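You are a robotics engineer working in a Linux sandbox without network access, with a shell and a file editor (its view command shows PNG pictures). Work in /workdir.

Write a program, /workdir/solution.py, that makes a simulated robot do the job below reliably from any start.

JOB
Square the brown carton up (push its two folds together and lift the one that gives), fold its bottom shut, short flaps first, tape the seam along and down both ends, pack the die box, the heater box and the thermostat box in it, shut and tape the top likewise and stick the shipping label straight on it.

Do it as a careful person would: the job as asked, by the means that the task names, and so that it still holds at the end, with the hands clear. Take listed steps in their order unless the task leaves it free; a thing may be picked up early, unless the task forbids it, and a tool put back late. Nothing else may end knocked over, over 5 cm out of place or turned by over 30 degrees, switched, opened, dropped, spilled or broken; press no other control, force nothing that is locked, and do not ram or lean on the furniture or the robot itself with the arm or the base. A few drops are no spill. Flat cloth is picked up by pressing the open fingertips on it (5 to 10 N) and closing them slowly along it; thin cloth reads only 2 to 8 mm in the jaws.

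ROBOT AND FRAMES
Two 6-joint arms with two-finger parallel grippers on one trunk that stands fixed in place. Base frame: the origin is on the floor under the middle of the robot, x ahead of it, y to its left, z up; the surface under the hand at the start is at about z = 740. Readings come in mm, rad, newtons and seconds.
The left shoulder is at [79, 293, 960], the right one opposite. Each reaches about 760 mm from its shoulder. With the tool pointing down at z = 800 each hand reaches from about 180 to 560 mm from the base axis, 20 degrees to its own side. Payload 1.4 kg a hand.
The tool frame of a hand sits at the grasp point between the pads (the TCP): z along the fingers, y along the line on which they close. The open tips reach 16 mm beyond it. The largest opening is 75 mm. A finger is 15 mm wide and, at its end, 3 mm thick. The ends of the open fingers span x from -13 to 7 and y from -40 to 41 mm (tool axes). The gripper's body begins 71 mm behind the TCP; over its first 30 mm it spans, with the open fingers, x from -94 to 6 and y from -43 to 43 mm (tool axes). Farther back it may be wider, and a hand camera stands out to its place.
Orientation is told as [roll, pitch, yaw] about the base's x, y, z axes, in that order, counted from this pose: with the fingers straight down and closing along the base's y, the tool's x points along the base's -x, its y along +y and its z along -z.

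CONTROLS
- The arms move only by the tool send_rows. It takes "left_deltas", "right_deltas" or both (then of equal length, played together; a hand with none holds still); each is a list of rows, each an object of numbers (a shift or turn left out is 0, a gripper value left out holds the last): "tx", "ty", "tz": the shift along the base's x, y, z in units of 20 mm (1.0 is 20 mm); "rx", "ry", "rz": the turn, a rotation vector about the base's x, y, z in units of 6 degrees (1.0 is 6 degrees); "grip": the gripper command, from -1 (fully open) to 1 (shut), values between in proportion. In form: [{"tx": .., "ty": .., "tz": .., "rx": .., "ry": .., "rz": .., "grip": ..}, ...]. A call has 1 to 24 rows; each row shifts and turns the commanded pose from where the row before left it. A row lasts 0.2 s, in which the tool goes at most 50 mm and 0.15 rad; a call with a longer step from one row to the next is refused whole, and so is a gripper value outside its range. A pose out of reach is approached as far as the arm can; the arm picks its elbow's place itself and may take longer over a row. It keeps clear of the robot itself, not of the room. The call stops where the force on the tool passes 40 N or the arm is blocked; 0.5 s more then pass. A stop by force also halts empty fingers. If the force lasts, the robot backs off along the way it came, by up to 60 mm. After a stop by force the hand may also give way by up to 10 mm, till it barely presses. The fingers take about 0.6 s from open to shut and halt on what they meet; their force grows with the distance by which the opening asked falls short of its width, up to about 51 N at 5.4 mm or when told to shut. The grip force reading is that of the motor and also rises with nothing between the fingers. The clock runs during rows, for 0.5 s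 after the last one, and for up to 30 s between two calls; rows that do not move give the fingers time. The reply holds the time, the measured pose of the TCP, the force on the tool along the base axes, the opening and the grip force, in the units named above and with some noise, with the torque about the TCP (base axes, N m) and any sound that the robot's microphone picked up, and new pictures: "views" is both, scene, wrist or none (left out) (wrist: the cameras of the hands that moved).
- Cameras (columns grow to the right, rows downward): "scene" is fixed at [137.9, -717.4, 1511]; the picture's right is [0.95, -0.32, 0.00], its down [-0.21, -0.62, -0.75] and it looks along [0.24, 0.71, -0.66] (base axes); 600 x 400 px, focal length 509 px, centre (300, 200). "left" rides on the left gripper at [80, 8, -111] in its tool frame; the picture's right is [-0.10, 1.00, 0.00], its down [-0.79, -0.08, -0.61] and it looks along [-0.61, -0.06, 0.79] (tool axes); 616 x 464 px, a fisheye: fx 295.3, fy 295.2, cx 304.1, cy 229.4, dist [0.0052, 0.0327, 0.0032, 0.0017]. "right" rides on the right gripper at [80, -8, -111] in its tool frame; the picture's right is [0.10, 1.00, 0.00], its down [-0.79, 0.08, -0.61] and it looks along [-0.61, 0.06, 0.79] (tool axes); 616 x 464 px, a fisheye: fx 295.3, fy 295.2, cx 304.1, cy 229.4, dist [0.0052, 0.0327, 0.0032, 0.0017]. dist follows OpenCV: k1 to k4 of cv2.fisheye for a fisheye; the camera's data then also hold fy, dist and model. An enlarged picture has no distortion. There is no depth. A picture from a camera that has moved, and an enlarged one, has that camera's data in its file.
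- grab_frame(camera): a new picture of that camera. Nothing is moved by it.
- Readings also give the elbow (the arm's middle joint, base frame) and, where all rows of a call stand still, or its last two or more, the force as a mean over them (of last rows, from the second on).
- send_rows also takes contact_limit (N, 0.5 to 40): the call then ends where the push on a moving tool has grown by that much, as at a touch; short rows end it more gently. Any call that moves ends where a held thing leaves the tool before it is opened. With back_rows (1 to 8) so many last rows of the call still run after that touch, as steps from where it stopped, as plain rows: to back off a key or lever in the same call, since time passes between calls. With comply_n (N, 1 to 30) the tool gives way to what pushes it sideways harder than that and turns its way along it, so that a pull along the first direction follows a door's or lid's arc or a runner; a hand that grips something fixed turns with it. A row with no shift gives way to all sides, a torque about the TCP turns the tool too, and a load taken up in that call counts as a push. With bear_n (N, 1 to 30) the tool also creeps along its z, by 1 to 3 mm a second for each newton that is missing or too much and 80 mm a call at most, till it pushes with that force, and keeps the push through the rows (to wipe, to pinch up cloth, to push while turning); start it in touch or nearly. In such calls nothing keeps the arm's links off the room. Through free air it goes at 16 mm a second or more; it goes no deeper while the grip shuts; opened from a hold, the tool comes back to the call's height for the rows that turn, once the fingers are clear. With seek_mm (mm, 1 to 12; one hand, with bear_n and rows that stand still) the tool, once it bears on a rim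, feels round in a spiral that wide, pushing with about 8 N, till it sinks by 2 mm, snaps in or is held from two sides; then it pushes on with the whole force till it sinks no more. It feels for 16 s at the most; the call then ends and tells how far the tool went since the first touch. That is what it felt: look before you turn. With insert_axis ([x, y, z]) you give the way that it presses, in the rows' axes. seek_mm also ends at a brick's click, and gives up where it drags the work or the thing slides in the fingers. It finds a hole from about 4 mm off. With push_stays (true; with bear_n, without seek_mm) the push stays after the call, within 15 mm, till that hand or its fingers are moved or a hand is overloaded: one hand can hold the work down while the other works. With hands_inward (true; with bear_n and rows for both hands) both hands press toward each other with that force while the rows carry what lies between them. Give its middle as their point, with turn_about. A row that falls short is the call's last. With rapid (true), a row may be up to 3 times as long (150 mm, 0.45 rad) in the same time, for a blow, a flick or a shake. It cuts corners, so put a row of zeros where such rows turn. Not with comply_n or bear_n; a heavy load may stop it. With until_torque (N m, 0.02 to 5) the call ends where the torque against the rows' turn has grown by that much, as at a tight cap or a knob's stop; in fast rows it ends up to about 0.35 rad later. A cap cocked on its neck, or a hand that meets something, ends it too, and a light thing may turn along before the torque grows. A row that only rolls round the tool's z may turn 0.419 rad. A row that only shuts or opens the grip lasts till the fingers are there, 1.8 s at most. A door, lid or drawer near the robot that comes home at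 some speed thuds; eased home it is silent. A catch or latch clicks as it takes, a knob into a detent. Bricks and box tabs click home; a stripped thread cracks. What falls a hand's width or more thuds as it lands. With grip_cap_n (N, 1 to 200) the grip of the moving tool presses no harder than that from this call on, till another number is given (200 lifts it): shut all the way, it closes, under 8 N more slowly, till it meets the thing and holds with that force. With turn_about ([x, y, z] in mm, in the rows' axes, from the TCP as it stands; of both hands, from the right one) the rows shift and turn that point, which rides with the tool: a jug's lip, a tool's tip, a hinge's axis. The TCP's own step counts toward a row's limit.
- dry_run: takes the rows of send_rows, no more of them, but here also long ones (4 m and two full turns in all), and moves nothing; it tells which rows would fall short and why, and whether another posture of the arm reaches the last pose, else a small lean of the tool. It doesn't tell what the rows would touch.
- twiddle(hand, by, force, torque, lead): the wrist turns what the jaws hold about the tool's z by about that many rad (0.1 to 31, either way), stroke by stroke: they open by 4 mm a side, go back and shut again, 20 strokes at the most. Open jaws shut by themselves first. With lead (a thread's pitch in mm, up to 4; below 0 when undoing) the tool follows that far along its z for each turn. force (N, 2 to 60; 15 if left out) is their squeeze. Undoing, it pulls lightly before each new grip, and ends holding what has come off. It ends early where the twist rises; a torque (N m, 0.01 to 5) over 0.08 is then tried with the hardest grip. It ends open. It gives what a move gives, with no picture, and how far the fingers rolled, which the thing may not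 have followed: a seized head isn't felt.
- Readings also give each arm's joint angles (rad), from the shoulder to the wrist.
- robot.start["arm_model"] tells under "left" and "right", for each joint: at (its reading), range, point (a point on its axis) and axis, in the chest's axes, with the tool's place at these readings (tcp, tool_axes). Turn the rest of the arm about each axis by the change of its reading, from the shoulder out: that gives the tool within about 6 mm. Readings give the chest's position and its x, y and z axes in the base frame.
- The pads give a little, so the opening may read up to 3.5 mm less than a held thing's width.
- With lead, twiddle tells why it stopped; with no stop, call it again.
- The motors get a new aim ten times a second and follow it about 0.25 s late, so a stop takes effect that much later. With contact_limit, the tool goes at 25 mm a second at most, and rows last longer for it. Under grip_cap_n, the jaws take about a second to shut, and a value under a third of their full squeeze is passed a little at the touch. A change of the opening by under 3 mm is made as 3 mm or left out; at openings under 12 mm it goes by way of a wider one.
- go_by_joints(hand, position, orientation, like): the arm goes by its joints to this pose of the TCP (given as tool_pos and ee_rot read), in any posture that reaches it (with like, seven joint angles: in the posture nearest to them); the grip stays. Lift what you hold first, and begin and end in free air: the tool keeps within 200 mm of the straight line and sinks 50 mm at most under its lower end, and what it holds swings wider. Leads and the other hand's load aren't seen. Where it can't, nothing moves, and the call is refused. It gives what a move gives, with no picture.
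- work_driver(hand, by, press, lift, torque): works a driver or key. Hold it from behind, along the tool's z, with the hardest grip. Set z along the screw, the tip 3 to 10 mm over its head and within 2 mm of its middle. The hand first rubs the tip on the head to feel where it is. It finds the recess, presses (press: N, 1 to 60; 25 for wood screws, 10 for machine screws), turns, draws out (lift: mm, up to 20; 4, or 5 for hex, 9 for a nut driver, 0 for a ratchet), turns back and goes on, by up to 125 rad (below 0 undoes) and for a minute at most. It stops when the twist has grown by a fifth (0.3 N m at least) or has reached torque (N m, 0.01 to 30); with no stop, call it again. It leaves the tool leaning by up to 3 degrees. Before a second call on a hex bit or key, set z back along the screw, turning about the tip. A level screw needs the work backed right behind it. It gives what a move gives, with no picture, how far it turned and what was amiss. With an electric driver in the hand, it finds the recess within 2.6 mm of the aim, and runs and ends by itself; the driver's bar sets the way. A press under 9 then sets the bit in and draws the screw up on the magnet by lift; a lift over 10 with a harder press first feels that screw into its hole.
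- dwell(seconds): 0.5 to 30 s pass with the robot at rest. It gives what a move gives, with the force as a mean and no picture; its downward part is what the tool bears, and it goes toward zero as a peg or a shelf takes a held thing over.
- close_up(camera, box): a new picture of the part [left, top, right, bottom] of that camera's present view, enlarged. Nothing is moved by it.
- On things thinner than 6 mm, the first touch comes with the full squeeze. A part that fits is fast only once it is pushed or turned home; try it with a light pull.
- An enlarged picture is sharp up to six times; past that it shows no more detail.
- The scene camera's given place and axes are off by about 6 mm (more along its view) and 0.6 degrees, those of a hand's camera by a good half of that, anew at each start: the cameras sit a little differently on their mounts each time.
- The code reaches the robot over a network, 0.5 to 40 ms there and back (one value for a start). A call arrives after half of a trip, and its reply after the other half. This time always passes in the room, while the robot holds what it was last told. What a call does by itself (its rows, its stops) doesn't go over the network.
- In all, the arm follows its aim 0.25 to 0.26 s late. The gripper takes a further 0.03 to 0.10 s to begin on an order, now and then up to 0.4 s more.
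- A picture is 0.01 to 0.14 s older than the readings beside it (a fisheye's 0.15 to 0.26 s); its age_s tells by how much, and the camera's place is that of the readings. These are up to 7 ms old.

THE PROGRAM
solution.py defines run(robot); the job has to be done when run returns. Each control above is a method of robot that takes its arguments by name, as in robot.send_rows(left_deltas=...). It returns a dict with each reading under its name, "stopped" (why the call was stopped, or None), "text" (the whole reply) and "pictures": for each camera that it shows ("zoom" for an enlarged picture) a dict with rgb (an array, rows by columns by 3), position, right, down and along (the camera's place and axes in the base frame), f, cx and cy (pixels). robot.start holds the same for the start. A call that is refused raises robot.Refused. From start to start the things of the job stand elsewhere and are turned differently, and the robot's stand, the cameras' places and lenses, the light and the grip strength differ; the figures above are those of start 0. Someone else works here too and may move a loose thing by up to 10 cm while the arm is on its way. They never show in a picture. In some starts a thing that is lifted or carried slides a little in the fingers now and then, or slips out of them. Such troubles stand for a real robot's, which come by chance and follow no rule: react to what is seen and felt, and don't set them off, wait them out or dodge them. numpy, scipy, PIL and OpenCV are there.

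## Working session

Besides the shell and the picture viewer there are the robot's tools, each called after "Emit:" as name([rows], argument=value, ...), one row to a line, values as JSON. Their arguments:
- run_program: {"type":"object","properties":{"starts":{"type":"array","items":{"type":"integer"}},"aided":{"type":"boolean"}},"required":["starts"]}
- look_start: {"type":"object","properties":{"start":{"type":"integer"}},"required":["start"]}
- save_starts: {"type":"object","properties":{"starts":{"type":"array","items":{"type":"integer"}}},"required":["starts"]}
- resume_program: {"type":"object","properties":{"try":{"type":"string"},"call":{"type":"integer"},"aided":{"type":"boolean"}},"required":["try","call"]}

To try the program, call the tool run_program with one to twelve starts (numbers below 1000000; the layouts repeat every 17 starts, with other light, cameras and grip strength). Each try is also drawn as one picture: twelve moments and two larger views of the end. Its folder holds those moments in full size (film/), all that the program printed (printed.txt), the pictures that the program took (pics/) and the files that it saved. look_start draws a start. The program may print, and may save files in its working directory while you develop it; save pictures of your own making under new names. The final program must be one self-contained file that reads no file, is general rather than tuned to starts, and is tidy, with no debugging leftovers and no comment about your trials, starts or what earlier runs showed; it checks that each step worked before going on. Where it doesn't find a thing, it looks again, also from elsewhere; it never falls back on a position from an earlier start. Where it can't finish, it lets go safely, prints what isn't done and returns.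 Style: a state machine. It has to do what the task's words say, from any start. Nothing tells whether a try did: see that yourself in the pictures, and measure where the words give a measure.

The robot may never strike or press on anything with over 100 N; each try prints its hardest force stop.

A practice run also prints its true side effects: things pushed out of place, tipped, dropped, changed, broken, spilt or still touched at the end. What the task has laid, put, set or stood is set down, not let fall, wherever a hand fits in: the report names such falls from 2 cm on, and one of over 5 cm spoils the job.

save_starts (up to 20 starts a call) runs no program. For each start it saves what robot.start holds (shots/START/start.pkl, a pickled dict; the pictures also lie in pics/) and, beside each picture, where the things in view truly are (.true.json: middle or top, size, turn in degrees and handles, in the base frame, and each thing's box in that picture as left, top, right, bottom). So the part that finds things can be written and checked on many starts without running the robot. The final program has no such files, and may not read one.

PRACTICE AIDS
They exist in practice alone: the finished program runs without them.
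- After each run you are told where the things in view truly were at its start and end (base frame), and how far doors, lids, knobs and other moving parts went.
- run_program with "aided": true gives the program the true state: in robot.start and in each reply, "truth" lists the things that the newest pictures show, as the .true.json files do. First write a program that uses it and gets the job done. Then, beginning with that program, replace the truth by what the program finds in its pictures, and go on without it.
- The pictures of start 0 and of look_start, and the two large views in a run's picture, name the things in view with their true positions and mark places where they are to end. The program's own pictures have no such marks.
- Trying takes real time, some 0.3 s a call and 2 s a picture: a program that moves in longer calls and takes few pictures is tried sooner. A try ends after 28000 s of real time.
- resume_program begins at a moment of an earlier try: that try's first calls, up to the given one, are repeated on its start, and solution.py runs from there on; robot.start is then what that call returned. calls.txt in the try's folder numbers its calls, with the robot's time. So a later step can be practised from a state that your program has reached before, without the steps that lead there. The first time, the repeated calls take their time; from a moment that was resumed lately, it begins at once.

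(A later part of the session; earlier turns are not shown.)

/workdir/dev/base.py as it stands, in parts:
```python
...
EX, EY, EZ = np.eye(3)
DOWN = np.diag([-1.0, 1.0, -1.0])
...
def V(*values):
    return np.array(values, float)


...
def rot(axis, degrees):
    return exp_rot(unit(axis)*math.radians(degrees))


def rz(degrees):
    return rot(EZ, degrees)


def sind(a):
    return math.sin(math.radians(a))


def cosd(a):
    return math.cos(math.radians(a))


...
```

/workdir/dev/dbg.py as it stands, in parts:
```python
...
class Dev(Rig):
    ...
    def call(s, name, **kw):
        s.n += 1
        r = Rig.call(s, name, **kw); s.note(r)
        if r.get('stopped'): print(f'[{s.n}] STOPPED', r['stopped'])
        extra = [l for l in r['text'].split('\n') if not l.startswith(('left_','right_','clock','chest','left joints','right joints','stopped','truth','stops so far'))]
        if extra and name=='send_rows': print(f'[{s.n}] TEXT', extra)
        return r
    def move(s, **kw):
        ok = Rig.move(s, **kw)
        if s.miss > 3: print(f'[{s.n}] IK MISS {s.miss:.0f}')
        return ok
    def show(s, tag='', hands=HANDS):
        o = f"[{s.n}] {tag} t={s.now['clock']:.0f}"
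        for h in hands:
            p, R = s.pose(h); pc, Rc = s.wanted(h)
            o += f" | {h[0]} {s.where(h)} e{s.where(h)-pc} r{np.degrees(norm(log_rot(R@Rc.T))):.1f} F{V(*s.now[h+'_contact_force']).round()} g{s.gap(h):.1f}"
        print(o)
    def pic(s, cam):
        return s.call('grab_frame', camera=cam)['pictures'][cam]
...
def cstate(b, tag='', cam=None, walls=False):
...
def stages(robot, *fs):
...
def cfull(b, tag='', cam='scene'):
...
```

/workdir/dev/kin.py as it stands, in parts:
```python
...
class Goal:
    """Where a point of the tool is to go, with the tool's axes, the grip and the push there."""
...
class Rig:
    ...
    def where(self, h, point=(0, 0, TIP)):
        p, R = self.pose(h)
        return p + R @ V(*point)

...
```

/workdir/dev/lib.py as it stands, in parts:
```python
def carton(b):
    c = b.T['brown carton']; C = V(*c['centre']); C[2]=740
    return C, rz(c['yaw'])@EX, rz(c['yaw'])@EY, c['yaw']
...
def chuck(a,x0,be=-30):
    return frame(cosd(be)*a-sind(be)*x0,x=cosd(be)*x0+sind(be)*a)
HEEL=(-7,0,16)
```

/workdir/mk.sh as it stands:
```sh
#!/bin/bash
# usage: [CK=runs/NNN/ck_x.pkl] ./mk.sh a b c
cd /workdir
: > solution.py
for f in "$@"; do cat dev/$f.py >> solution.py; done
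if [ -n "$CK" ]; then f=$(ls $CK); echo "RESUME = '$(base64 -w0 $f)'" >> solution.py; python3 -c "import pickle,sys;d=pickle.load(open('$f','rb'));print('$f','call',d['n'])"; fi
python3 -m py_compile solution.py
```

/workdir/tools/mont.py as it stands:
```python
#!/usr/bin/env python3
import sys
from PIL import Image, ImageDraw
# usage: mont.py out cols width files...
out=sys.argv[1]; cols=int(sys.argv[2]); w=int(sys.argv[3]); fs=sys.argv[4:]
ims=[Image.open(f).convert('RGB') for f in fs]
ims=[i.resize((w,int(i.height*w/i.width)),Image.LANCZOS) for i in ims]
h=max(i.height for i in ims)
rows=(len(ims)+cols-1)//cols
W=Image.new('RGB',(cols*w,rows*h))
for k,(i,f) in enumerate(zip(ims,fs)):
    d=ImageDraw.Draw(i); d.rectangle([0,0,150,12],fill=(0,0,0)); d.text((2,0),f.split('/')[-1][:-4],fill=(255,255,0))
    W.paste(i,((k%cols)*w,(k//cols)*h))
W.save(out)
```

Emit:
resume_program(try="029_start7", call=64, aided=true)

```text
start 7: the program ran to its end; ended at 84 s after 19 calls; force stops 0; side effects: sc carton right is still touched; sc carton left is still touched; picture: runs/030_start7/film.png
truly, at the start (base frame, mm): brown carton middle [395.0, -84.0, 742.0], turned -103.0 degrees; die box middle [309.0, 111.0, 760.0], turned -2.0 degrees; brown carton inside top [351.0, -74.0, 813.0], turned -103.0 degrees; heater box middle [246.0, 216.0, 758.0], turned -96.0 degrees; thermostat box middle [367.0, 236.0, 759.0], turned -125.0 degrees; shipping label middle [493.0, 194.0, 815.0], turned -114.0 degrees; label feeder middle [517.0, 184.0, 777.0], turned -114.0 degrees; brown carton left bottom flap middle [321.0, -36.0, 748.0], turned to 0.0 degrees (shut 90.0, open 0.0); brown carton front bottom flap middle [310.0, -65.0, 742.0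], turned to 0.0 degrees (shut 90.0, open 0.0); brown carton left wall middle [401.0, -55.0, 748.0], turned to 2.0 degrees (shut 90.0, open 0.0); brown carton back bottom flap middle [280.0, -201.0, 751.0], turned to 0.0 degrees (shut 90.0, open 0.0); brown carton back wall middle [364.0, -220.0, 751.0], turned to 178.0 degrees (shut 90.0, open 0.0); brown carton left top flap middle [482.0, -73.0, 748.0], turned to 0.0 degrees (shut 90.0, open 0.0); brown carton front top flap middle [479.0, -103.0, 742.0], turned to 0.0 degrees (shut 90.0, open 0.0); brown carton back top flap middle [448.0, -239.0, 751.0], turned to 0.0 degrees (shut 90.0, open 0.0); leaflet middle [675.0, -159.0, 873.0], turned -77.0 degrees
truly, at the end (base frame, mm): brown carton middle [391.0, -138.0, 753.0], turned -82.0 degrees; die box middle [309.0, 111.0, 760.0], turned -2.0 degrees; heater box middle [246.0, 216.0, 758.0], turned -96.0 degrees; thermostat box middle [367.0, 236.0, 759.0], turned -125.0 degrees; shipping label middle [493.0, 194.0, 815.0], turned -114.0 degrees; brown carton right wall middle [405.0, -237.0, 837.0], turned to 83.7 degrees (shut 90.0, open 0.0); brown carton left wall middle [378.0, -37.0, 814.0], turned to 83.7 degrees (shut 90.0, open 0.0); brown carton left bottom flap middle [296.0, -48.0, 814.0], turned to 0.0 degrees (shut 90.0, open 0.0); brown carton right bottom flap middle [323.0, -248.0, 837.0], turned to -0.0 degrees (shut 90.0, open 0.0); brown carton right top flap middle [486.0, -226.0, 837.0], turned to 0.0 degrees (shut 90.0, open 0.0); brown carton left top flap middle [459.0, -26.0, 814.0], turned to 0.0 degrees (shut 90.0, open 0.0); brown carton back wall middle [391.0, -136.0, 897.0], turned to 96.3 degrees (shut 90.0, open 0.0);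 brown carton back bottom flap middle [306.0, -148.0, 897.0], turned to 0.0 degrees (shut 90.0, open 0.0); brown carton back top flap middle [477.0, -125.0, 897.0], turned to -0.0 degrees (shut 90.0, open 0.0); brown carton front bottom flap middle [306.0, -149.0, 753.0], turned to 0.0 degrees (shut 90.0, open 0.0); brown carton front top flap middle [477.0, -126.0, 753.0], turned to 0.1 degrees (shut 90.0, open 0.0)
truly, parts that move: brown carton left bottom flap turns from 90 (shut) to 0 (open) degrees: 0 at the start, 0 to 0 on the way, 0 at the end; brown carton front bottom flap turns from 90 (shut) to 0 (open) degrees: 0 at the start, 0 to 0 on the way, 0 at the end; brown carton left wall turns from 90 (shut) to 0 (open) degrees: 2 at the start, 2 to 92.3 on the way, 83.7 at the end; brown carton back bottom flap turns from 90 (shut) to 0 (open) degrees: 0 at the start, 0 to 0 on the way, 0 at the end; brown carton back wall turns from 90 (shut) to 0 (open) degrees: 178 at the start, 87.7 to 178 on the way, 96.3 at the end; brown carton left top flap turns from 90 (shut) to 0 (open) degrees: 0 at the start, 0 to 0 on the way, 0 at the end; brown carton front top flap turns from 90 (shut) to 0 (open) degrees: 0 at the start, 0 to 0.1 on the way, 0.1 at the end; brown carton back top flap turns from 90 (shut) to 0 (open) degrees: 0 at the start, 0 to 0 on the way, -0 at the end
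88 lb[296,-44,814]=0 lt[460,-25,814]=0 lw[378,-35,814]=92 rb[321,-247,814]=-0 rt[484,-227,814]=0 rw[402,-237,814]=92
[68]  t=78 | l [378.3 -34.9 808.8] e[-1.7 -2.2 -0.9] r1.7 F[-0.  8. -3.] g74.6 | r [ 398.3 -235.7  815.8] e[-2.9  5.5  1.8] r1.4 F[-2. -8. -0.] g0.0
[69]  bc[391,-139,742]y-83t0 fb[305,-149,742]=0 ft[476,-128,742]=0 kb[304,-143,885]=0 kt[476,-122,885]=-0 kw[390,-133,885]=88 lb[296,-44,814]=0 lt[460,-25,814]=0 lw[378,-35,814]=92 rb[321,-247,814]=-0 rt[484,-227,814]=0 rw[402,-237,814]=92
[70] psi45 t=79 | l [378.2 -34.7 813.8] e[-1.8 -2.  -0.9] r1.6 F[-0.  8. -4.] g74.6 | r [ 398.6 -235.7  820.6] e[-2.6  5.5  1.6] r1.2 F[  1. -10.  -2.] g0.0
[71]  bc[391,-139,744]y-83t1 fb[305,-149,744]=0 ft[477,-129,744]=0 kb[304,-143,888]=0 kt[476,-123,888]=-0 kw[390,-133,888]=89 lb[297,-44,814]=0 lt[461,-25,814]=0 lw[379,-35,814]=91 rb[320,-247,819]=-0 rt[484,-227,819]=0 rw[402,-237,819]=91
[73] psi45 t=80 | l [378.1 -35.  817.7] e[-1.8 -2.3 -2. ] r1.5 F[ 2.  8. -4.] g74.6 | r [ 399.8 -235.7  827.4] e[-1.5  5.5  3.4] r1.0 F[ 1. -9. -1.] g0.0
[74]  bc[391,-139,747]y-83t3 fb[306,-149,747]=0 ft[477,-128,748]=0 kb[305,-144,891]=0 kt[476,-123,891]=-0 kw[391,-134,891]=91 lb[297,-45,814]=0 lt[461,-25,814]=0 lw[379,-35,814]=89 rb[321,-247,825]=-0 rt[485,-227,825]=0 rw[403,-237,825]=89
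[76] psi45 t=81 | l [377.5 -35.3 823. ] e[-2.5 -2.7 -1.7] r1.6 F[-1.  8. -3.] g74.6 | r [ 400.1 -235.9  833. ] e[-1.2  5.3  4. ] r0.9 F[ 2. -9. -1.] g0.0
[77]  bc[391,-138,750]y-83t5 fb[305,-149,750]=0 ft[477,-128,750]=0 kb[305,-145,894]=0 kt[476,-124,894]=-0 kw[391,-134,894]=93 lb[296,-46,814]=0 lt[460,-25,814]=0 lw[378,-36,814]=87 rb[322,-247,830]=-0 rt[485,-227,830]=0 rw[403,-237,830]=87
[79] psi45 t=82 | l [377.2 -36.4 828.2] e[-2.7 -3.7 -1.5] r1.8 F[ 0.  8. -3.] g74.6 | r [ 401.1 -235.8  839. ] e[-0.1  5.4  5. ] r0.9 F[  2. -10.  -1.] g0.0
[80]  bc[391,-138,753]y-82t7 fb[306,-149,753]=0 ft[477,-126,753]=0 kb[306,-147,897]=0 kt[477,-124,897]=-0 kw[391,-136,897]=96 lb[296,-47,814]=0 lt[460,-26,814]=0 lw[378,-37,814]=84 rb[323,-248,836]=-0 rt[486,-226,836]=0 rw[405,-237,836]=84
[82]  t=84 | l [376.4 -36.7 828.2] e[-3.6 -4.  -1.5] r1.8 F[ 0.  7. -3.] g74.6 | r [ 401.1 -236.   839.6] e[-0.1  5.2  5.6] r0.9 F[  2. -10.  -1.] g0.0
[83]  bc[391,-138,753]y-82t7 fb[306,-149,753]=0 ft[477,-126,753]=0 kb[306,-148,897]=0 kt[477,-125,897]=-0 kw[391,-136,897]=96 lb[296,-48,814]=0 lt[459,-26,814]=0 lw[378,-37,814]=84 rb[323,-248,837]=-0 rt[486,-226,837]=0 rw[405,-237,837]=84
== CK probe call 83
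```

```bash
cd /workdir && ls runs/030_start7/pics/*.png | tail -14; python3 tools/mont.py /tmp/m.png 3 616 $(ls runs/030_start7/pics/*left.png | sed -n '2p;$p') $(ls runs/030_start7/pics/*right.png | tail -1)
```

```text
runs/030_start7/pics/080_scene.png
runs/030_start7/pics/081_left.png
runs/030_start7/pics/082_right.png
runs/030_start7/pics/083_scene.png
runs/030_start7/pics/085_scene.png
runs/030_start7/pics/087_scene.png
runs/030_start7/pics/088_left.png
runs/030_start7/pics/090_scene.png
runs/030_start7/pics/091_left.png
runs/030_start7/pics/093_scene.png
runs/030_start7/pics/094_left.png
runs/030_start7/pics/096_scene.png
runs/030_start7/pics/097_left.png
runs/030_start7/pics/099_scene.png
```

View /tmp/m.png

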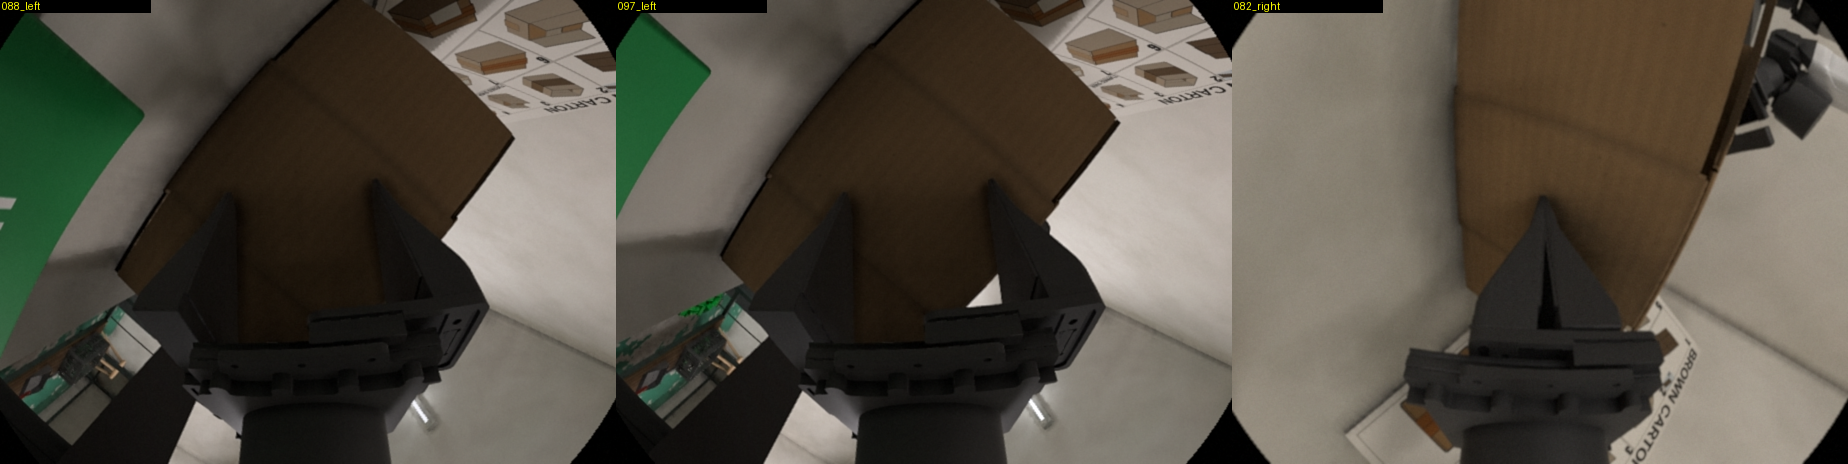

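```bash
cd /workdir && for r in runs/01[7-9]* runs/02[0-3]*; do echo == $r; grep -n "def drag" -A14 $r/solution.py | cut -c1-220 | head -0; head -12 $r/printed.txt | cut -c1-220; done 2>/dev/null | head -90
```

```text
== runs/017_start8
[8] down t=8 | l [420.2 -39.9 747.6] e[ 2.3 -2.8  9.6] r0.9 F[-1.  0.  3.] g0.0 | r [ 397.7 -401.1  741.4] e[-1.1 -0.5  3.4] r0.2 F[ 1. -0.  6.] g0.0
[12] near t=12 | l [418.2 -40.8 750.8] e[ 0.6  0.3 -0.8] r0.1 F[ 3. -2. -2.] g0.0 | r [ 402.9 -398.4  752.5] e[ 3.9 -1.8  2.1] r0.7 F[-2.  1.  0.] g0.0
[13] touch t=13 | l [416.9 -56.3 757.1] e[-0.3 -7.2  5.5] r1.2 F[-1.  1. -0.] g0.0 | r [ 399.2 -382.2  752. ] e[-0.2  6.5  1.6] r1.3 F[ 3. -2. -1.] g0.0
[14] push t=14 | l [ 405.8 -120.1  792.2] e[-11.5 -71.   40.6] r14.5 F[-2.  1.  0.] g0.0 | r [ 392.5 -318.   774.1] e[-7.  70.7 23.7] r15.3 F[ 2. -1. -1.] g0.0
[17] a25 t=16 | l [416.  -95.2 780.1] e[ -1.3 -46.1  28.5] r9.3 F[ 2. -1. -0.] g0.0 | r [ 404.3 -337.2  819. ] e[ 4.2 38.4 14.4] r8.7 F[ 0.  0. -0.] g0.0
[18]  C[412.0, -127.0, 742.0] yaw-93.0 tilt0 kw=178 lw=2
[20] a55 t=19 | l [416.8 -73.5 768.6] e[ -0.4 -24.4  17. ] r4.3 F[-2.  0.  2.] g0.0 | r [ 405.4 -322.7  864.8] e[2.8 6.3 4.8] r1.2 F[-0. -0. -2.] g0.0
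[21]  C[412.0, -127.0, 742.0] yaw-93.0 tilt0 kw=178 lw=2
[23] a85 t=21 | l [414.6 -71.1 766.4] e[ -2.7 -21.9  14.8] r3.7 F[-2.  1.  1.] g0.0 | r [ 405.  -258.   884.8] e[-1.2  3.1 -0. ] r0.5 F[ 3. -1.  0.] g0.0
[24]  C[412.0, -127.0, 742.0] yaw-93.0 tilt0 kw=178 lw=2
[25] a108 t=22 | l [417.3 -58.1 760. ] e[ 0.1 -8.9  8.4] r1.8 F[ 1. -1.  0.] g0.0 | r [ 405.1 -204.   877.5] e[-3.9  1.7 -1.1] r0.7 F[ 3. -1. -1.] g0.0
[26]  C[412.0, -127.0, 742.0] yaw-93.0 tilt0 kw=178 lw=2
== runs/018_start8
--- attempt 30 0 5 3 18
[8] down t=10 | l [395.7 -37.6 742.7] e[-2.   0.5  4.7] r0.6 F[-2.  0.  6.] g0.0 | r [ 372.4 -404.3  738.8] e[-6.2  1.3  0.8] r0.9 F[-0.  0.  8.] g0.0
[12] near t=12 | l [395.9 -37.6 744.7] e[-1.9  0.5  2. ] r0.5 F[ 3. -3.  0.] g0.0 | r [ 379.5 -399.1  741.8] e[0.7 0.5 0. ] r0.3 F[-0. -1. -1.] g0.0
[13] touch t=14 | l [395.9 -37.4 744.8] e[-1.9  0.7  2.1] r0.5 F[ 3. -3.  0.] g0.0 | r [ 381.1 -380.2  742.4] e[ 3.2 -0.1  0.6] r0.4 F[ 3. -2. -2.] g0.0
[14] push t=15 | l [ 385.9 -100.5  774.6] e[-11.8 -62.4  31.8] r13.1 F[ 1. -0. -2.] g0.0 | r [ 373.9 -301.8  752.5] e[-4.  78.4 10.8] r15.7 F[ 2. -2. -1.] g0.0
[15]  C[422.0, -65.0, 742.0] yaw-99.0 tilt0 kw=178 lw=2
[16] lift6 t=19 | l [ 386.9 -103.5  777.4] e[-10.8 -65.4  34.7] r13.9 F[ 0.  1. -1.] g0.0 | r [ 370.4 -216.5  775.8] e[-3.5 85.2 17.2] r18.9 F[ 2. -1. -2.] g0.0
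[17]  C[424.0, -60.0, 742.0] yaw-100.0 tilt0 kw=178 lw=2
[18] lift14 t=20 | l [ 387.  -103.6  777.6] e[-10.7 -65.5  34.9] r13.9 F[-0.  0. -1.] g0.0 | r [ 373.8 -215.4  784.1] e[-0.1 86.4 17.5] r19.0 F[-1.  0. -1.] g0.0
[19]  C[424.0, -60.0, 742.0] yaw-100.0 tilt0 kw=178 lw=2
[22] after C[423.0, -58.0, 742.0] yaw-101.0 tilt0 kw=178 lw=2
--- attempt 30 0 25 5 18
== runs/019_start8
--- attempt 28 5 3 16
[8] down t=9 | l [399.3 -38.2 742.1] e[ 1.4 -2.   6.1] r0.9 F[-2.  0.  5.] g0.0 | r [ 375.2 -403.7  738.9] e[-3.3  1.9  2.9] r0.7 F[ 0. -0.  4.] g0.0
[12] near t=12 | l [399.1 -36.  738.6] e[1.2 0.1 2.6] r1.2 F[-4.  1. 16.] g0.0 | r [ 380.4 -399.6  742.9] e[ 1.6 -0.   1. ] r0.4 F[-2.  0.  2.] g0.0
[13] touch t=14 | l [399.1 -35.7 738.4] e[1.2 0.4 2.4] r1.4 F[-5.  2. 15.] g0.0 | r [ 382.1 -371.7  741.4] e[ 0.4 -4.2 -0.5] r0.3 F[ 2. -2. -1.] g0.0
[14]  C[413.0, -131.0, 742.0] yaw-93.0 tilt0 kw=178 lw=2
span 336.34216782280276
[16] push t=16 | l [397.5 -39.8 740. ] e[-0.4 -3.7  4. ] r2.3 F[-5. 12. 15.] g0.0 | r [ 384.8 -365.9  742.8] e[2.7 5.7 1.4] r1.3 F[ -2. -13.   1.] g0.0
[17]  C[412.0, -129.0, 743.0] yaw-92.0 tilt0 kw=178 lw=2
[18] lift6 t=17 | l [397.5 -39.5 739.9] e[-0.4 -3.4  3.9] r2.6 F[-5. 11. 14.] g0.0 | r [ 384.3 -365.3  749.1] e[2.2 6.4 1.7] r1.5 F[ -0. -15.  -2.] g0.0
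[19]  C[412.0, -129.0, 744.0] yaw-92.0 tilt1 kw=178 lw=2
[20] lift14 t=18 | l [397.5 -39.4 739.9] e[-0.4 -3.3  3.9] r2.6 F[-5. 11. 15.] g0.0 | r [ 384.2 -364.9  758.4] e[2.1 6.8 3. ] r1.6 F[ -0. -14.  -0.] g0.0
[21]  C[412.0, -129.0, 747.0] yaw-92.0 tilt3 kw=178 lw=2
== runs/020_start8
[6] IK MISS 14
[7] IK MISS 3
[8] IK MISS 10
[8] dragged t=10 | l [410.8 -77.8 742.2] e[-5.3  9.9 -2.9] r2.8 F[ 4. -2.  2.] g0.0 | r [ 412.8 -285.7  750.8] e[-28.5   8.8   1.8] r5.9 F[-6.  2.  6.] g0.0
[9] IK MISS 12
[10] want [ 430. -165.  740.] -85 C[416.0, -152.0, 742.0] yaw-91.0 tilt0 kw=178 lw=2
[15] down t=16 | l [417.1 -41.1 746.2] e[-0.8 -1.1 10.2] r0.2 F[-2.  2.  5.] g0.0 | r [ 410.1 -408.   740.8] e[-1.4  1.9  4.8] r0.4 F[-1. -2.  8.] g0.0
[19] near t=19 | l [417.3 -40.3 743.7] e[-0.7 -0.3  7.7] r0.1 F[-2.  3. 15.] g0.0 | r [ 413.1 -402.9  750.3] e[1.5 1.  1. ] r0.3 F[-1.  1.  1.] g0.0
[20] touch t=21 | l [417.3 -40.3 743.7] e[-0.7 -0.3  7.7] r0.1 F[-2.  1. 15.] g0.0 | r [ 412.1 -369.4  749.3] e[ 0.6 -1.2 -0. ] r0.3 F[ 2. -2. -2.] g0.0
span 329.16983724416235
[21] push t=23 | l [418.1 -79.6 746.3] e[  0.1 -39.6  10.3] r7.5 F[-1.  2.  4.] g0.0 | r [ 408.1 -299.   778.4] e[-4.  70.4 29.1] r15.5 F[ 0. -0.  0.] g0.0
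[22] a8 chord 219.4 t=24 | l [417.7 -80.7 746.3] e[ -0.2 -40.7  10.3] r7.9 F[-1.  2.  4.] g0.0 | r [ 400.7 -294.6  792.2] e[-11.4  73.6  28.3] r16.1 F[-1.  1. -1.] g0.0
== runs/021_start8
[7] down t=8 | l [419.1 -33.3 741.9] e[ 1.  -0.1  5.9] r0.4 F[-0.  1.  8.] g0.0 | r [ 399.8 -404.1  739.9] e[1.2 0.6 3.9] r0.3 F[-1. -1.  7.] g0.0
[8] squeezed t=10 | l [418.4 -51.5 747.6] e[1.5 3.6 1. ] r0.8 F[-3.  4. -0.] g0.0 | r [ 402.5 -385.3  744.8] e[ 2.8 -2.6 -0.3] r0.6 F[ 2. -2. -1.] g0.0
[9] dragged t=11 | l [409.4 -84.9 751. ] e[2.6 1.5 4.4] r0.7 F[-4.  5.  0.] g0.0 | r [ 432.3 -412.1  746.3] e[-3.1  1.   1.3] r0.5 F[-3.  0.  0.] g0.0
[11] want [ 415. -180.  740.] -85 C[411.0, -157.0, 742.0] yaw-87.0 tilt0 kw=178 lw=2
[16] down t=18 | l [406.9 -46.5 743. ] e[ 1.7 -1.3  7. ] r0.7 F[-0.  1.  3.] g0.0 | r [ 426.1 -414.9  741.1] e[ 1.6 -0.2  5.1] r0.6 F[ 0. -0.  4.] g0.0
[20] near t=21 | l [407.1 -44.2 740.5] e[2.  0.9 4.5] r0.9 F[-4.  2. 14.] g0.0 | r [ 426.2 -408.6  747.4] e[ 2.1  0.1 -1. ] r0.4 F[ 1. -1.  0.] g0.0
[21] touch t=24 | l [407.  -44.2 740.3] e[1.9 0.9 4.3] r0.8 F[-4.  3. 14.] g0.0 | r [ 428.9 -378.   750. ] e[ 4.6 -6.2  1.6] r1.5 F[ 3. -4. -0.] g0.0
span 334.4629722917463
[22] push t=25 | l [406.4 -49.2 742.2] e[ 1.3 -4.   6.2] r1.0 F[-6. 14. 14.] g0.0 | r [ 426.  -373.   751.3] e[-2.9  5.   1.3] r0.9 F[ -2. -13.   0.] g0.0
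[23] a8 chord 324.7 t=26 | l [406.5 -49.3 742.6] e[ 1.4 -4.2  6.6] r0.9 F[-5. 15. 14.] g0.0 | r [ 426.3 -372.8  763.4] e[-2.6  4.  -1.2] r0.6 F[  0. -14.  -0.] g0.0
[24]  C[409.0, -137.0, 745.0] yaw-86.0 tilt2 kw=178 lw=2
[25] a15 chord 324.9 t=27 | l [406.3 -49.1 743.1] e[ 1.1 -4.   7.1] r0.8 F[-2. 13.  9.] g0.0 | r [ 426.7 -371.3  780.1] e[-2.   2.  -1.3] r0.7 F[  0. -13.  -1.] g0.0
== runs/022_start8
[0]  t=25 | l [406.2 -49.1 742.4] e[ 0. -0. -0.] r0.0 F[-6. 15. 14.] g0.0 | r [ 426.2 -373.   751.3] e[ 0. -0.  0.] r0.0 F[ -2. -13.   0.] g0.0
== runs/023_start8
[0]  t=13 | l [403.3 -61.7 775.3] e[ 0. -0.  0.] r0.0 F[-1.  1. -2.] g0.0 | r [ 433.3 -432.7  777.8] e[ 0. -0.  0.] r0.0 F[-0.  0. -1.] g0.0
[3]  t=18 | l [365.4 -62.9 899.8] e[ 9.5 -3.1 19.8] r1.7 F[ 0. -1. -0.] g0.0 | r [ 438.8 -398.   793.7] e[ 0.6 -2.1  6.7] r0.8 F[-0.  0.  1.] g0.0
[8]  t=25 | l [334.6 251.1 973.2] e[ 4.6  1.1 23.2] r1.1 F[ 2. -0.  2.] g0.0 | r [399.3  17.7 835.7] e[ 0.3 -3.5  9.7] r1.0 F[0. 0. 2.] g0.0
Traceback (most recent call last):
  File "solution.py", line 368, in run
    pic=b.pic(h); uv=project(pic,P); half=45; b.zoom(h,[uv[0]-half,uv[1]-half*0.75,uv[0]+half,uv[1]+half*0.75])
                                              ~~~~~~^^^^^^^^^^^^^^^^^^^^^^^^^^^^^^^^^^^^^^^^^^^^^^^^^^^^^^^^^^^
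  File "solution.py", line 341, in zoom
```

```bash
cd /workdir && cat > dev/e13.py <<'E'
def fric(b,S):
    b.move(left=Goal(V(330,250,950)),right=Goal(V(330,-350,950)))
    b.pic('scene'); C,u,v,yaw=carton(b)
    top=C+12*EZ
    P=top+150*u; A=top-20*u
    b.move(left=[Goal(A+60*EZ,rot(v,-35)@rz(yaw+90)@DOWN,1),Goal(A-8*EZ)],speed=100); b.move(left=Goal(A,push=-20*EZ),speed=50)
    def test(tag,R,grip,point,N=12):
        b.move(right=[Goal(P+50*EZ,R,grip,point=point)],hold=3)
        out=[]
        for n,z in ((0,25),(N,0)):
            b.move(right=Goal(P+(z if n==0 else -8)*EZ,point=point),speed=50)
            if n: b.move(right=Goal(P,push=-n*EZ,point=point),speed=50)
            fs=[]
            for s in (1,-1):
                b.move(right=Goal(P+z*EZ+s*(45 if n else 20)*u,push=-n*EZ,point=point),speed=60)
                fs.append(V(*b.now['right_contact_force'])); out.append((round(float(fs[-1]@u),1),round(float(fs[-1][2]),1),round(float((b.where('right',point)-P)@u))))
        b.move(right=[Goal(b.where('right',point),point=point),Goal(P+50*EZ,point=point)],speed=100)
        print(tag,out); cstate(b,cam='scene',walls=True)
    R0=rz(yaw+90)@DOWN
    test('closed vertical',R0,1,(0,0,16))
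    test('closed side40',rot(v,40)@R0,1,(0,0,16))
    R1=rz(yaw+180)@DOWN
    test('open vertical',R1,-1,(0,0,16))
    test('open tilt+30',rot(v,30)@R1,-1,(-7,0,16))
    test('open tilt-25',rot(v,-25)@R1,-1,(6,0,16))
    b.move(left=[Goal(A),Goal(A+100*EZ-100*u)])
    test('free closed vertical',R0,1,(0,0,16))
def run(robot): stages(robot,fric)
E
./mk.sh base kin cam dbg lib e13
```

```text
(no output)
```

Emit:
run_program(starts=[7], aided=true)

```text
start 7: the program ran to its end; ended at 91 s after 65 calls; force stops 0; side effects: none; picture: runs/031_start7/film.png
truly, at the start (base frame, mm): brown carton middle [395.0, -84.0, 742.0], turned -103.0 degrees; die box middle [309.0, 111.0, 760.0], turned -2.0 degrees; brown carton inside top [351.0, -74.0, 813.0], turned -103.0 degrees; heater box middle [246.0, 216.0, 758.0], turned -96.0 degrees; thermostat box middle [367.0, 236.0, 759.0], turned -125.0 degrees; shipping label middle [493.0, 194.0, 815.0], turned -114.0 degrees; label feeder middle [517.0, 184.0, 777.0], turned -114.0 degrees; brown carton left bottom flap middle [321.0, -36.0, 748.0], turned to 0.0 degrees (shut 90.0, open 0.0); brown carton front bottom flap middle [310.0, -65.0, 742.0], turned to 0.0 degrees (shut 90.0, open 0.0); brown carton left wall middle [401.0, -55.0, 748.0], turned to 2.0 degrees (shut 90.0, open 0.0); brown carton back bottom flap middle [280.0, -201.0, 751.0], turned to 0.0 degrees (shut 90.0, open 0.0); brown carton back wall middle [364.0, -220.0, 751.0], turned to 178.0 degrees (shut 90.0, open 0.0); brown carton left top flap middle [482.0, -73.0, 748.0], turned to 0.0 degrees (shut 90.0, open 0.0); brown carton front top flap middle [479.0, -103.0, 742.0], turned to 0.0 degrees (shut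 90.0, open 0.0); brown carton back top flap middle [448.0, -239.0, 751.0], turned to 0.0 degrees (shut 90.0, open 0.0); leaflet middle [675.0, -159.0, 873.0], turned -77.0 degrees
truly, at the end (base frame, mm): brown carton middle [394.0, -72.0, 742.0], turned -102.0 degrees; die box middle [309.0, 111.0, 760.0], turned -2.0 degrees; brown carton inside top [350.0, -63.0, 813.0], turned -102.0 degrees; heater box middle [246.0, 216.0, 758.0], turned -96.0 degrees; thermostat box middle [367.0, 236.0, 759.0], turned -125.0 degrees; shipping label middle [493.0, 194.0, 815.0], turned -114.0 degrees; brown carton back wall middle [365.0, -209.0, 751.0], turned to 178.0 degrees (shut 90.0, open 0.0); brown carton back bottom flap middle [280.0, -191.0, 751.0], turned to 0.0 degrees (shut 90.0, open 0.0); brown carton back top flap middle [449.0, -227.0, 751.0], turned to 0.0 degrees (shut 90.0, open 0.0); brown carton left wall middle [400.0, -43.0, 748.0], turned to 2.0 degrees (shut 90.0, open 0.0); brown carton left top flap middle [480.0, -59.0, 748.0], turned to 0.0 degrees (shut 90.0, open 0.0); brown carton left bottom flap middle [319.0, -26.0, 748.0], turned to 0.0 degrees (shut 90.0, open 0.0); brown carton front top flap middle [478.0, -90.0, 742.0], turned to 0.0 degrees (shut 90.0, open 0.0); label feeder middle [517.0, 184.0, 777.0], turned -114.0 degrees; brown carton front bottom flap middle [309.0, -54.0, 742.0], turned to 0.0 degrees (shut 90.0, open 0.0); red tape gun middle [386.0, -501.0, 769.0], turned 12.0 degrees
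truly, parts that move: brown carton left bottom flap turns from 90 (shut) to 0 (open) degrees: 0 at the start, 0 to 0 on the way, 0 at the end; brown carton front bottom flap turns from 90 (shut) to 0 (open) degrees: 0 at the start, 0 to 0 on the way, 0 at the end; brown carton left wall turns from 90 (shut) to 0 (open) degrees: 2 at the start, 2 to 2 on the way, 2 at the end; brown carton back bottom flap turns from 90 (shut) to 0 (open) degrees: 0 at the start, 0 to 0 on the way, 0 at the end; brown carton back wall turns from 90 (shut) to 0 (open) degrees: 178 at the start, 178 to 178 on the way, 178 at the end; brown carton left top flap turns from 90 (shut) to 0 (open) degrees: 0 at the start, 0 to 0 on the way, 0 at the end; brown carton front top flap turns from 90 (shut) to 0 (open) degrees: 0 at the start, 0 to 0 on the way, 0 at the end; brown carton back top flap turns from 90 (shut) to 0 (open) degrees: 0 at the start, 0 to 0 on the way, 0 at the end
closed vertical [(-1.7, -1.3, 20), (1.3, -0.1, -20), (-6.1, 8.8, 16), (8.3, 12.9, 0)]
[14]  C[394.0, -86.0, 742.0] yaw-103.0 tilt0 kw=178 lw=2
closed side40 [(-0.2, 1.2, 21), (-0.2, -1.7, -20), (-6.2, 9.1, 37), (10.7, 18.9, -16)]
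[24]  C[394.0, -85.0, 742.0] yaw-103.0 tilt0 kw=178 lw=2
open vertical [(-1.5, -1.8, 21), (2.1, 0.2, -20), (-8.1, 12.0, 10), (8.7, 9.6, -2)]
[34]  C[394.0, -85.0, 742.0] yaw-103.0 tilt0 kw=178 lw=2
open tilt+30 [(-0.6, -0.4, 22), (1.0, 0.6, -20), (-4.7, 6.9, 25), (13.1, 31.8, 15)]
[44]  C[394.0, -85.0, 742.0] yaw-102.0 tilt0 kw=178 lw=2
[49] TEXT ['the right forearm leant on something, up to 5 N']
[52] TEXT ['right hand out of reach, approached as far as the arm can: row 7 (row 7: the arm would meet the other arm; short by 8.0 mm and 0.0 rad)', 'the right forearm leant on something, up to 14 N']
[53] TEXT ['the right forearm leant on something, up to 14 N']
open tilt-25 [(-3.4, -0.8, 22), (2.3, 2.0, -20), (-11.2, 20.9, -3), (6.8, 7.4, -15)]
[54]  C[394.0, -84.0, 742.0] yaw-102.0 tilt0 kw=178 lw=2
free closed vertical [(-1.3, -0.7, 40), (1.9, 0.9, 0), (-3.9, 6.8, 46), (5.8, 11.2, 3)]
[65]  C[394.0, -72.0, 742.0] yaw-102.0 tilt0 kw=178 lw=2
== CK fric call 65
```

```bash
cd /workdir && python3 - <<'E'
s=open('dev/e13.py').read()
a=s.index("    R0=rz"); 
s=s[:a]+'''    R1=rz(yaw)@DOWN
    for t in (10,20,30): test(f'heel {t}',rot(v,t)@R1,-1,(-7,0,16),N=10)
def run(robot): stages(robot,fric)
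'''
s=s.replace("(45 if n else 20)","(70 if n else 20)")
open('dev/e13.py','w').write(s)
E
./mk.sh base kin cam dbg lib e13
```

```text
(no output)
```

Emit:
run_program(starts=[7], aided=true)

```text
start 7: the program ran to its end; ended at 51 s after 34 calls; force stops 1, the hardest at 40 N; side effects: none; picture: runs/032_start7/film.png
truly, at the start (base frame, mm): brown carton middle [395.0, -84.0, 742.0], turned -103.0 degrees; die box middle [309.0, 111.0, 760.0], turned -2.0 degrees; brown carton inside top [351.0, -74.0, 813.0], turned -103.0 degrees; heater box middle [246.0, 216.0, 758.0], turned -96.0 degrees; thermostat box middle [367.0, 236.0, 759.0], turned -125.0 degrees; shipping label middle [493.0, 194.0, 815.0], turned -114.0 degrees; label feeder middle [517.0, 184.0, 777.0], turned -114.0 degrees; brown carton left bottom flap middle [321.0, -36.0, 748.0], turned to 0.0 degrees (shut 90.0, open 0.0); brown carton front bottom flap middle [310.0, -65.0, 742.0], turned to 0.0 degrees (shut 90.0, open 0.0); brown carton left wall middle [401.0, -55.0, 748.0], turned to 2.0 degrees (shut 90.0, open 0.0); brown carton back bottom flap middle [280.0, -201.0, 751.0], turned to 0.0 degrees (shut 90.0, open 0.0); brown carton back wall middle [364.0, -220.0, 751.0], turned to 178.0 degrees (shut 90.0, open 0.0); brown carton left top flap middle [482.0, -73.0, 748.0], turned to 0.0 degrees (shut 90.0, open 0.0); brown carton front top flap middle [479.0, -103.0, 742.0], turned to 0.0 degrees (shut 90.0, open 0.0); brown carton back top flap middle [448.0, -239.0, 751.0], turned to 0.0 degrees (shut 90.0, open 0.0); leaflet middle [675.0, -159.0, 873.0], turned -77.0 degrees
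truly, at the end (base frame, mm): brown carton middle [409.0, -59.0, 742.0], turned -106.0 degrees; die box middle [309.0, 111.0, 760.0], turned -2.0 degrees; brown carton inside top [366.0, -46.0, 813.0], turned -106.0 degrees; heater box middle [246.0, 216.0, 758.0], turned -96.0 degrees; thermostat box middle [367.0, 236.0, 759.0], turned -125.0 degrees; shipping label middle [493.0, 194.0, 815.0], turned -114.0 degrees; brown carton left wall middle [417.0, -30.0, 748.0], turned to 2.0 degrees (shut 90.0, open 0.0); brown carton left bottom flap middle [338.0, -7.0, 748.0], turned to 0.0 degrees (shut 90.0, open 0.0); brown carton back wall middle [370.0, -193.0, 751.0], turned to 178.0 degrees (shut 90.0, open 0.0); brown carton front bottom flap middle [326.0, -35.0, 742.0], turned to 0.1 degrees (shut 90.0, open 0.0); brown carton left top flap middle [497.0, -53.0, 748.0], turned to 0.0 degrees (shut 90.0, open 0.0); brown carton front top flap middle [492.0, -83.0, 742.0], turned to -0.0 degrees (shut 90.0, open 0.0); brown carton back top flap middle [453.0, -217.0, 751.0], turned to 0.0 degrees (shut 90.0, open 0.0); brown carton back bottom flap middle [287.0, -169.0, 751.0], turned to -0.0 degrees (shut 90.0, open 0.0); label feeder middle [517.0, 184.0, 777.0], turned -114.0 degrees; red tape gun middle [386.0, -501.0, 769.0], turned 12.0 degrees
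truly, parts that move: brown carton left bottom flap turns from 90 (shut) to 0 (open) degrees: 0 at the start, 0 to 0 on the way, 0 at the end; brown carton front bottom flap turns from 90 (shut) to 0 (open) degrees: 0 at the start, 0 to 0.1 on the way, 0.1 at the end; brown carton left wall turns from 90 (shut) to 0 (open) degrees: 2 at the start, 2 to 2 on the way, 2 at the end; brown carton back bottom flap turns from 90 (shut) to 0 (open) degrees: 0 at the start, 0 to 0 on the way, -0 at the end; brown carton back wall turns from 90 (shut) to 0 (open) degrees: 178 at the start, 178 to 178 on the way, 178 at the end; brown carton left top flap turns from 90 (shut) to 0 (open) degrees: 0 at the start, 0 to 0 on the way, 0 at the end; brown carton front top flap turns from 90 (shut) to 0 (open) degrees: 0 at the start, 0 to 0.1 on the way, -0 at the end; brown carton back top flap turns from 90 (shut) to 0 (open) degrees: 0 at the start, 0 to 0 on the way, 0 at the end
heel 10 [(-0.3, -1.5, 21), (2.1, -0.6, -21), (-4.4, 4.7, 61), (18.2, 30.1, 21)]
[14]  C[394.0, -83.0, 742.0] yaw-102.0 tilt0 kw=178 lw=2
[22] STOPPED stopped in row 12 (right hand): the force on the tool passed its limit at 40 N (the readings are from after the stop); the commanded pose is now the measured one
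heel 20 [(0.1, -0.3, 21), (-0.2, 1.8, -21), (-3.9, 6.0, 62), (0.0, 1.6, 2)]
[24]  C[394.0, -82.0, 742.0] yaw-102.0 tilt0 kw=178 lw=2
heel 30 [(-0.7, 1.0, 21), (0.4, -1.7, -19), (-4.8, 7.3, 66), (9.3, 20.0, -53)]
[34]  C[409.0, -59.0, 742.0] yaw-106.0 tilt0 kw=178 lw=2
== CK fric call 34
```

```bash
cd /workdir
cat > dev/e12.py <<'E'
def clamp(b,S): pass
def probe(b,S):
    M,u,v,F=[S[k] for k in 'M u v F'.split()]
    def go(zl,zr,psi=45,F=F):
        b.move(left=Goal(M+zl*EZ-104*u,chuck(u,sind(psi)*v-cosd(psi)*EZ),push=F*u,point=HEEL), right=Goal(M+zr*EZ+102*u,push=-F*u),speed=40); b.show(f'{zl} {zr}'); b.pic('scene')
        print('   ',[(n,b.T[n]['centre'],b.T[n]['now']) for n in ('left wall','right wall')], b.now['left_ft_torque'], b.now['right_ft_torque'])
    for zl,zr in ((5,-3),(10,-3),(15,-3),(20,-3),(25,5),(30,15),(30,25)): go(zl,zr)
    b.pic('left')
    b.call('dwell',seconds=3); b.show(); cfull(b)
def run(robot): stages(robot,clamp,probe)
E
CK=runs/029*/ck_clamp.pkl ./mk.sh base kin cam dbg lib e12
```

```text
runs/029_start7/ck_clamp.pkl call 64
```

Emit:
resume_program(try="029_start7", call=64, aided=true)

```text
start 7: the program ran to its end; ended at 83 s after 17 calls; force stops 0; side effects: sc carton right is still touched; sc carton left is still touched; picture: runs/033_start7/film.png
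truly, at the start (base frame, mm): brown carton middle [395.0, -84.0, 742.0], turned -103.0 degrees; die box middle [309.0, 111.0, 760.0], turned -2.0 degrees; brown carton inside top [351.0, -74.0, 813.0], turned -103.0 degrees; heater box middle [246.0, 216.0, 758.0], turned -96.0 degrees; thermostat box middle [367.0, 236.0, 759.0], turned -125.0 degrees; shipping label middle [493.0, 194.0, 815.0], turned -114.0 degrees; label feeder middle [517.0, 184.0, 777.0], turned -114.0 degrees; brown carton left bottom flap middle [321.0, -36.0, 748.0], turned to 0.0 degrees (shut 90.0, open 0.0); brown carton front bottom flap middle [310.0, -65.0, 742.0], turned to 0.0 degrees (shut 90.0, open 0.0); brown carton left wall middle [401.0, -55.0, 748.0], turned to 2.0 degrees (shut 90.0, open 0.0); brown carton back bottom flap middle [280.0, -201.0, 751.0], turned to 0.0 degrees (shut 90.0, open 0.0); brown carton back wall middle [364.0, -220.0, 751.0], turned to 178.0 degrees (shut 90.0, open 0.0); brown carton left top flap middle [482.0, -73.0, 748.0], turned to 0.0 degrees (shut 90.0, open 0.0); brown carton front top flap middle [479.0, -103.0, 742.0], turned to 0.0 degrees (shut 90.0, open 0.0); brown carton back top flap middle [448.0, -239.0, 751.0], turned to 0.0 degrees (shut 90.0, open 0.0); leaflet middle [675.0, -159.0, 873.0], turned -77.0 degrees
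truly, at the end (base frame, mm): brown carton middle [387.0, -131.0, 757.0], turned -78.0 degrees; die box middle [309.0, 111.0, 760.0], turned -2.0 degrees; heater box middle [246.0, 216.0, 758.0], turned -96.0 degrees; thermostat box middle [367.0, 236.0, 759.0], turned -125.0 degrees; shipping label middle [493.0, 194.0, 815.0], turned -114.0 degrees; brown carton right wall middle [409.0, -235.0, 844.0], turned to 75.9 degrees (shut 90.0, open 0.0); brown carton left wall middle [368.0, -38.0, 813.0], turned to 75.9 degrees (shut 90.0, open 0.0); brown carton right bottom flap middle [328.0, -252.0, 844.0], turned to -0.0 degrees (shut 90.0, open 0.0); brown carton left top flap middle [448.0, -21.0, 813.0], turned to 0.0 degrees (shut 90.0, open 0.0); brown carton right top flap middle [490.0, -218.0, 844.0], turned to 0.0 degrees (shut 90.0, open 0.0); brown carton left bottom flap middle [287.0, -55.0, 813.0], turned to 0.0 degrees (shut 90.0, open 0.0); brown carton back wall middle [390.0, -143.0, 900.0], turned to 104.1 degrees (shut 90.0, open 0.0); brown carton back bottom flap middle [305.0, -160.0, 900.0], turned to 0.0 degrees (shut 90.0, open 0.0); brown carton back top flap middle [474.0, -125.0, 900.0], turned to -0.0 degrees (shut 90.0, open 0.0); brown carton front top flap middle [472.0, -113.0, 757.0], turned to 0.1 degrees (shut 90.0, open 0.0); brown carton front bottom flap middle [303.0, -149.0, 757.0], turned to 0.0 degrees (shut 90.0, open 0.0)
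truly, parts that move: brown carton left bottom flap turns from 90 (shut) to 0 (open) degrees: 0 at the start, 0 to 0 on the way, 0 at the end; brown carton front bottom flap turns from 90 (shut) to 0 (open) degrees: 0 at the start, 0 to 0 on the way, 0 at the end; brown carton left wall turns from 90 (shut) to 0 (open) degrees: 2 at the start, 2 to 92.4 on the way, 75.9 at the end; brown carton back bottom flap turns from 90 (shut) to 0 (open) degrees: 0 at the start, 0 to 0 on the way, 0 at the end; brown carton back wall turns from 90 (shut) to 0 (open) degrees: 178 at the start, 87.6 to 178 on the way, 104.1 at the end; brown carton left top flap turns from 90 (shut) to 0 (open) degrees: 0 at the start, 0 to 0 on the way, 0 at the end; brown carton front top flap turns from 90 (shut) to 0 (open) degrees: 0 at the start, 0 to 0.1 on the way, 0.1 at the end; brown carton back top flap turns from 90 (shut) to 0 (open) degrees: 0 at the start, 0 to 0 on the way, -0 at the end
[65] 5 -3 t=74 | l [378.2 -34.4 812.7] e[-1.7 -1.7 -2. ] r1.6 F[-1.  8. -4.] g74.6 | r [ 398.4 -235.7  815.3] e[-2.9  5.5  4.3] r1.4 F[-1. -9.  2.] g0.0
    [('left wall', [378.0, -34.0, 814.0], 92.4), ('right wall', [402.0, -237.0, 814.0], 92.4)] [-0.03, -0.05, 0.08] [-0.13, 0.02, 0.02]
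[67] 10 -3 t=75 | l [377.6 -33.8 816.1] e[-2.4 -1.2 -3.6] r1.1 F[-1.  7. -4.] g74.6 | r [ 398.5 -235.3  815.3] e[-2.8  5.8  4.3] r1.5 F[-1. -9.  3.] g0.0
    [('left wall', [379.0, -34.0, 814.0], 92.3), ('right wall', [402.0, -236.0, 814.0], 92.3)] [-0.04, -0.05, 0.11] [-0.11, 0.02, 0.01]
[69] 15 -3 t=76 | l [377.6 -33.9 820.5] e[-2.4 -1.2 -4.2] r1.0 F[-0.  8. -3.] g74.6 | r [ 398.6 -235.4  815.3] e[-2.7  5.7  4.3] r1.5 F[ -0. -10.   2.] g0.0
    [('left wall', [378.0, -34.0, 814.0], 91.9), ('right wall', [403.0, -236.0, 814.0], 91.9)] [-0.04, -0.01, 0.01] [-0.13, 0.05, 0.04]
[71] 20 -3 t=77 | l [377.3 -34.2 825.1] e[-2.7 -1.5 -4.6] r1.1 F[ 0.  8. -2.] g74.6 | r [ 399.2 -235.4  814.7] e[-2.1  5.7  3.7] r1.5 F[  2. -10.   2.] g0.0
    [('left wall', [376.0, -35.0, 814.0], 91.0), ('right wall', [403.0, -237.0, 814.0], 91.0)] [-0.01, -0.03, 0.0] [-0.1, 0.05, 0.04]
[73] 25 5 t=78 | l [375.9 -35.6 832.5] e[-4.1 -2.9 -2.2] r1.7 F[-0.  8. -2.] g74.6 | r [ 401.4 -235.9  820.1] e[0.1 5.3 1.1] r1.0 F[ 2. -9. -2.] g0.0
    [('left wall', [372.0, -36.0, 814.0], 86.7), ('right wall', [405.0, -237.0, 819.0], 86.7)] [0.12, 0.03, -0.09] [-0.13, -0.02, 0.05]
[75] 30 15 t=78 | l [373.7 -39.3 840.5] e[-6.3 -6.6  0.8] r3.1 F[-0.  8. -2.] g74.6 | r [ 405.8 -236.5  832. ] e[4.6 4.7 3. ] r1.7 F[ 3. -8. -1.] g0.0
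    [('left wall', [368.0, -38.0, 814.0], 80.3), ('right wall', [409.0, -237.0, 830.0], 80.3)] [0.19, 0.01, -0.15] [-0.15, -0.1, 0.0]
[77] 30 25 t=80 | l [372.6 -40.  840.9] e[-7.4 -7.2  1.2] r3.3 F[-1.  8. -2.] g74.6 | r [ 406.2 -235.   844.3] e[4.9 6.2 5.3] r1.9 F[ 2. -9. -1.] g0.0
    [('left wall', [368.0, -38.0, 813.0], 76.3), ('right wall', [409.0, -236.0, 842.0], 76.3)] [0.17, 0.06, -0.21] [-0.14, -0.06, 0.05]
[80]  t=83 | l [372.3 -39.9 840.9] e[-7.7 -7.1  1.2] r3.3 F[-1.  7. -2.] g74.6 | r [ 405.6 -234.8  845.9] e[4.4 6.4 6.9] r2.0 F[ 2. -9.  0.] g0.0
[81]  bc[387,-131,757]y-78t9 fb[303,-149,757]=0 ft[472,-113,757]=0 kb[305,-160,900]=0 kt[474,-125,900]=-0 kw[390,-143,900]=104 lb[287,-55,813]=0 lt[448,-21,813]=0 lw[368,-38,813]=76 rb[328,-252,844]=-0 rt[490,-218,844]=0 rw[409,-235,844]=76
== CK probe call 81
```

```bash
cd /workdir && sed -i 's/for zl,zr in .*: go(zl,zr)/for zl,zr in ((-10,-3),(-20,-3),(-30,-3),(-15,-3),(0,-3),(10,-3)): go(zl,zr)\n    for zl,zr in ((0,-3),(10,-3),(20,5)): go(zl,zr,F=20)/' dev/e12.py && CK=runs/029*/ck_clamp.pkl ./mk.sh base kin cam dbg lib e12
```

```text
runs/029_start7/ck_clamp.pkl call 64
```

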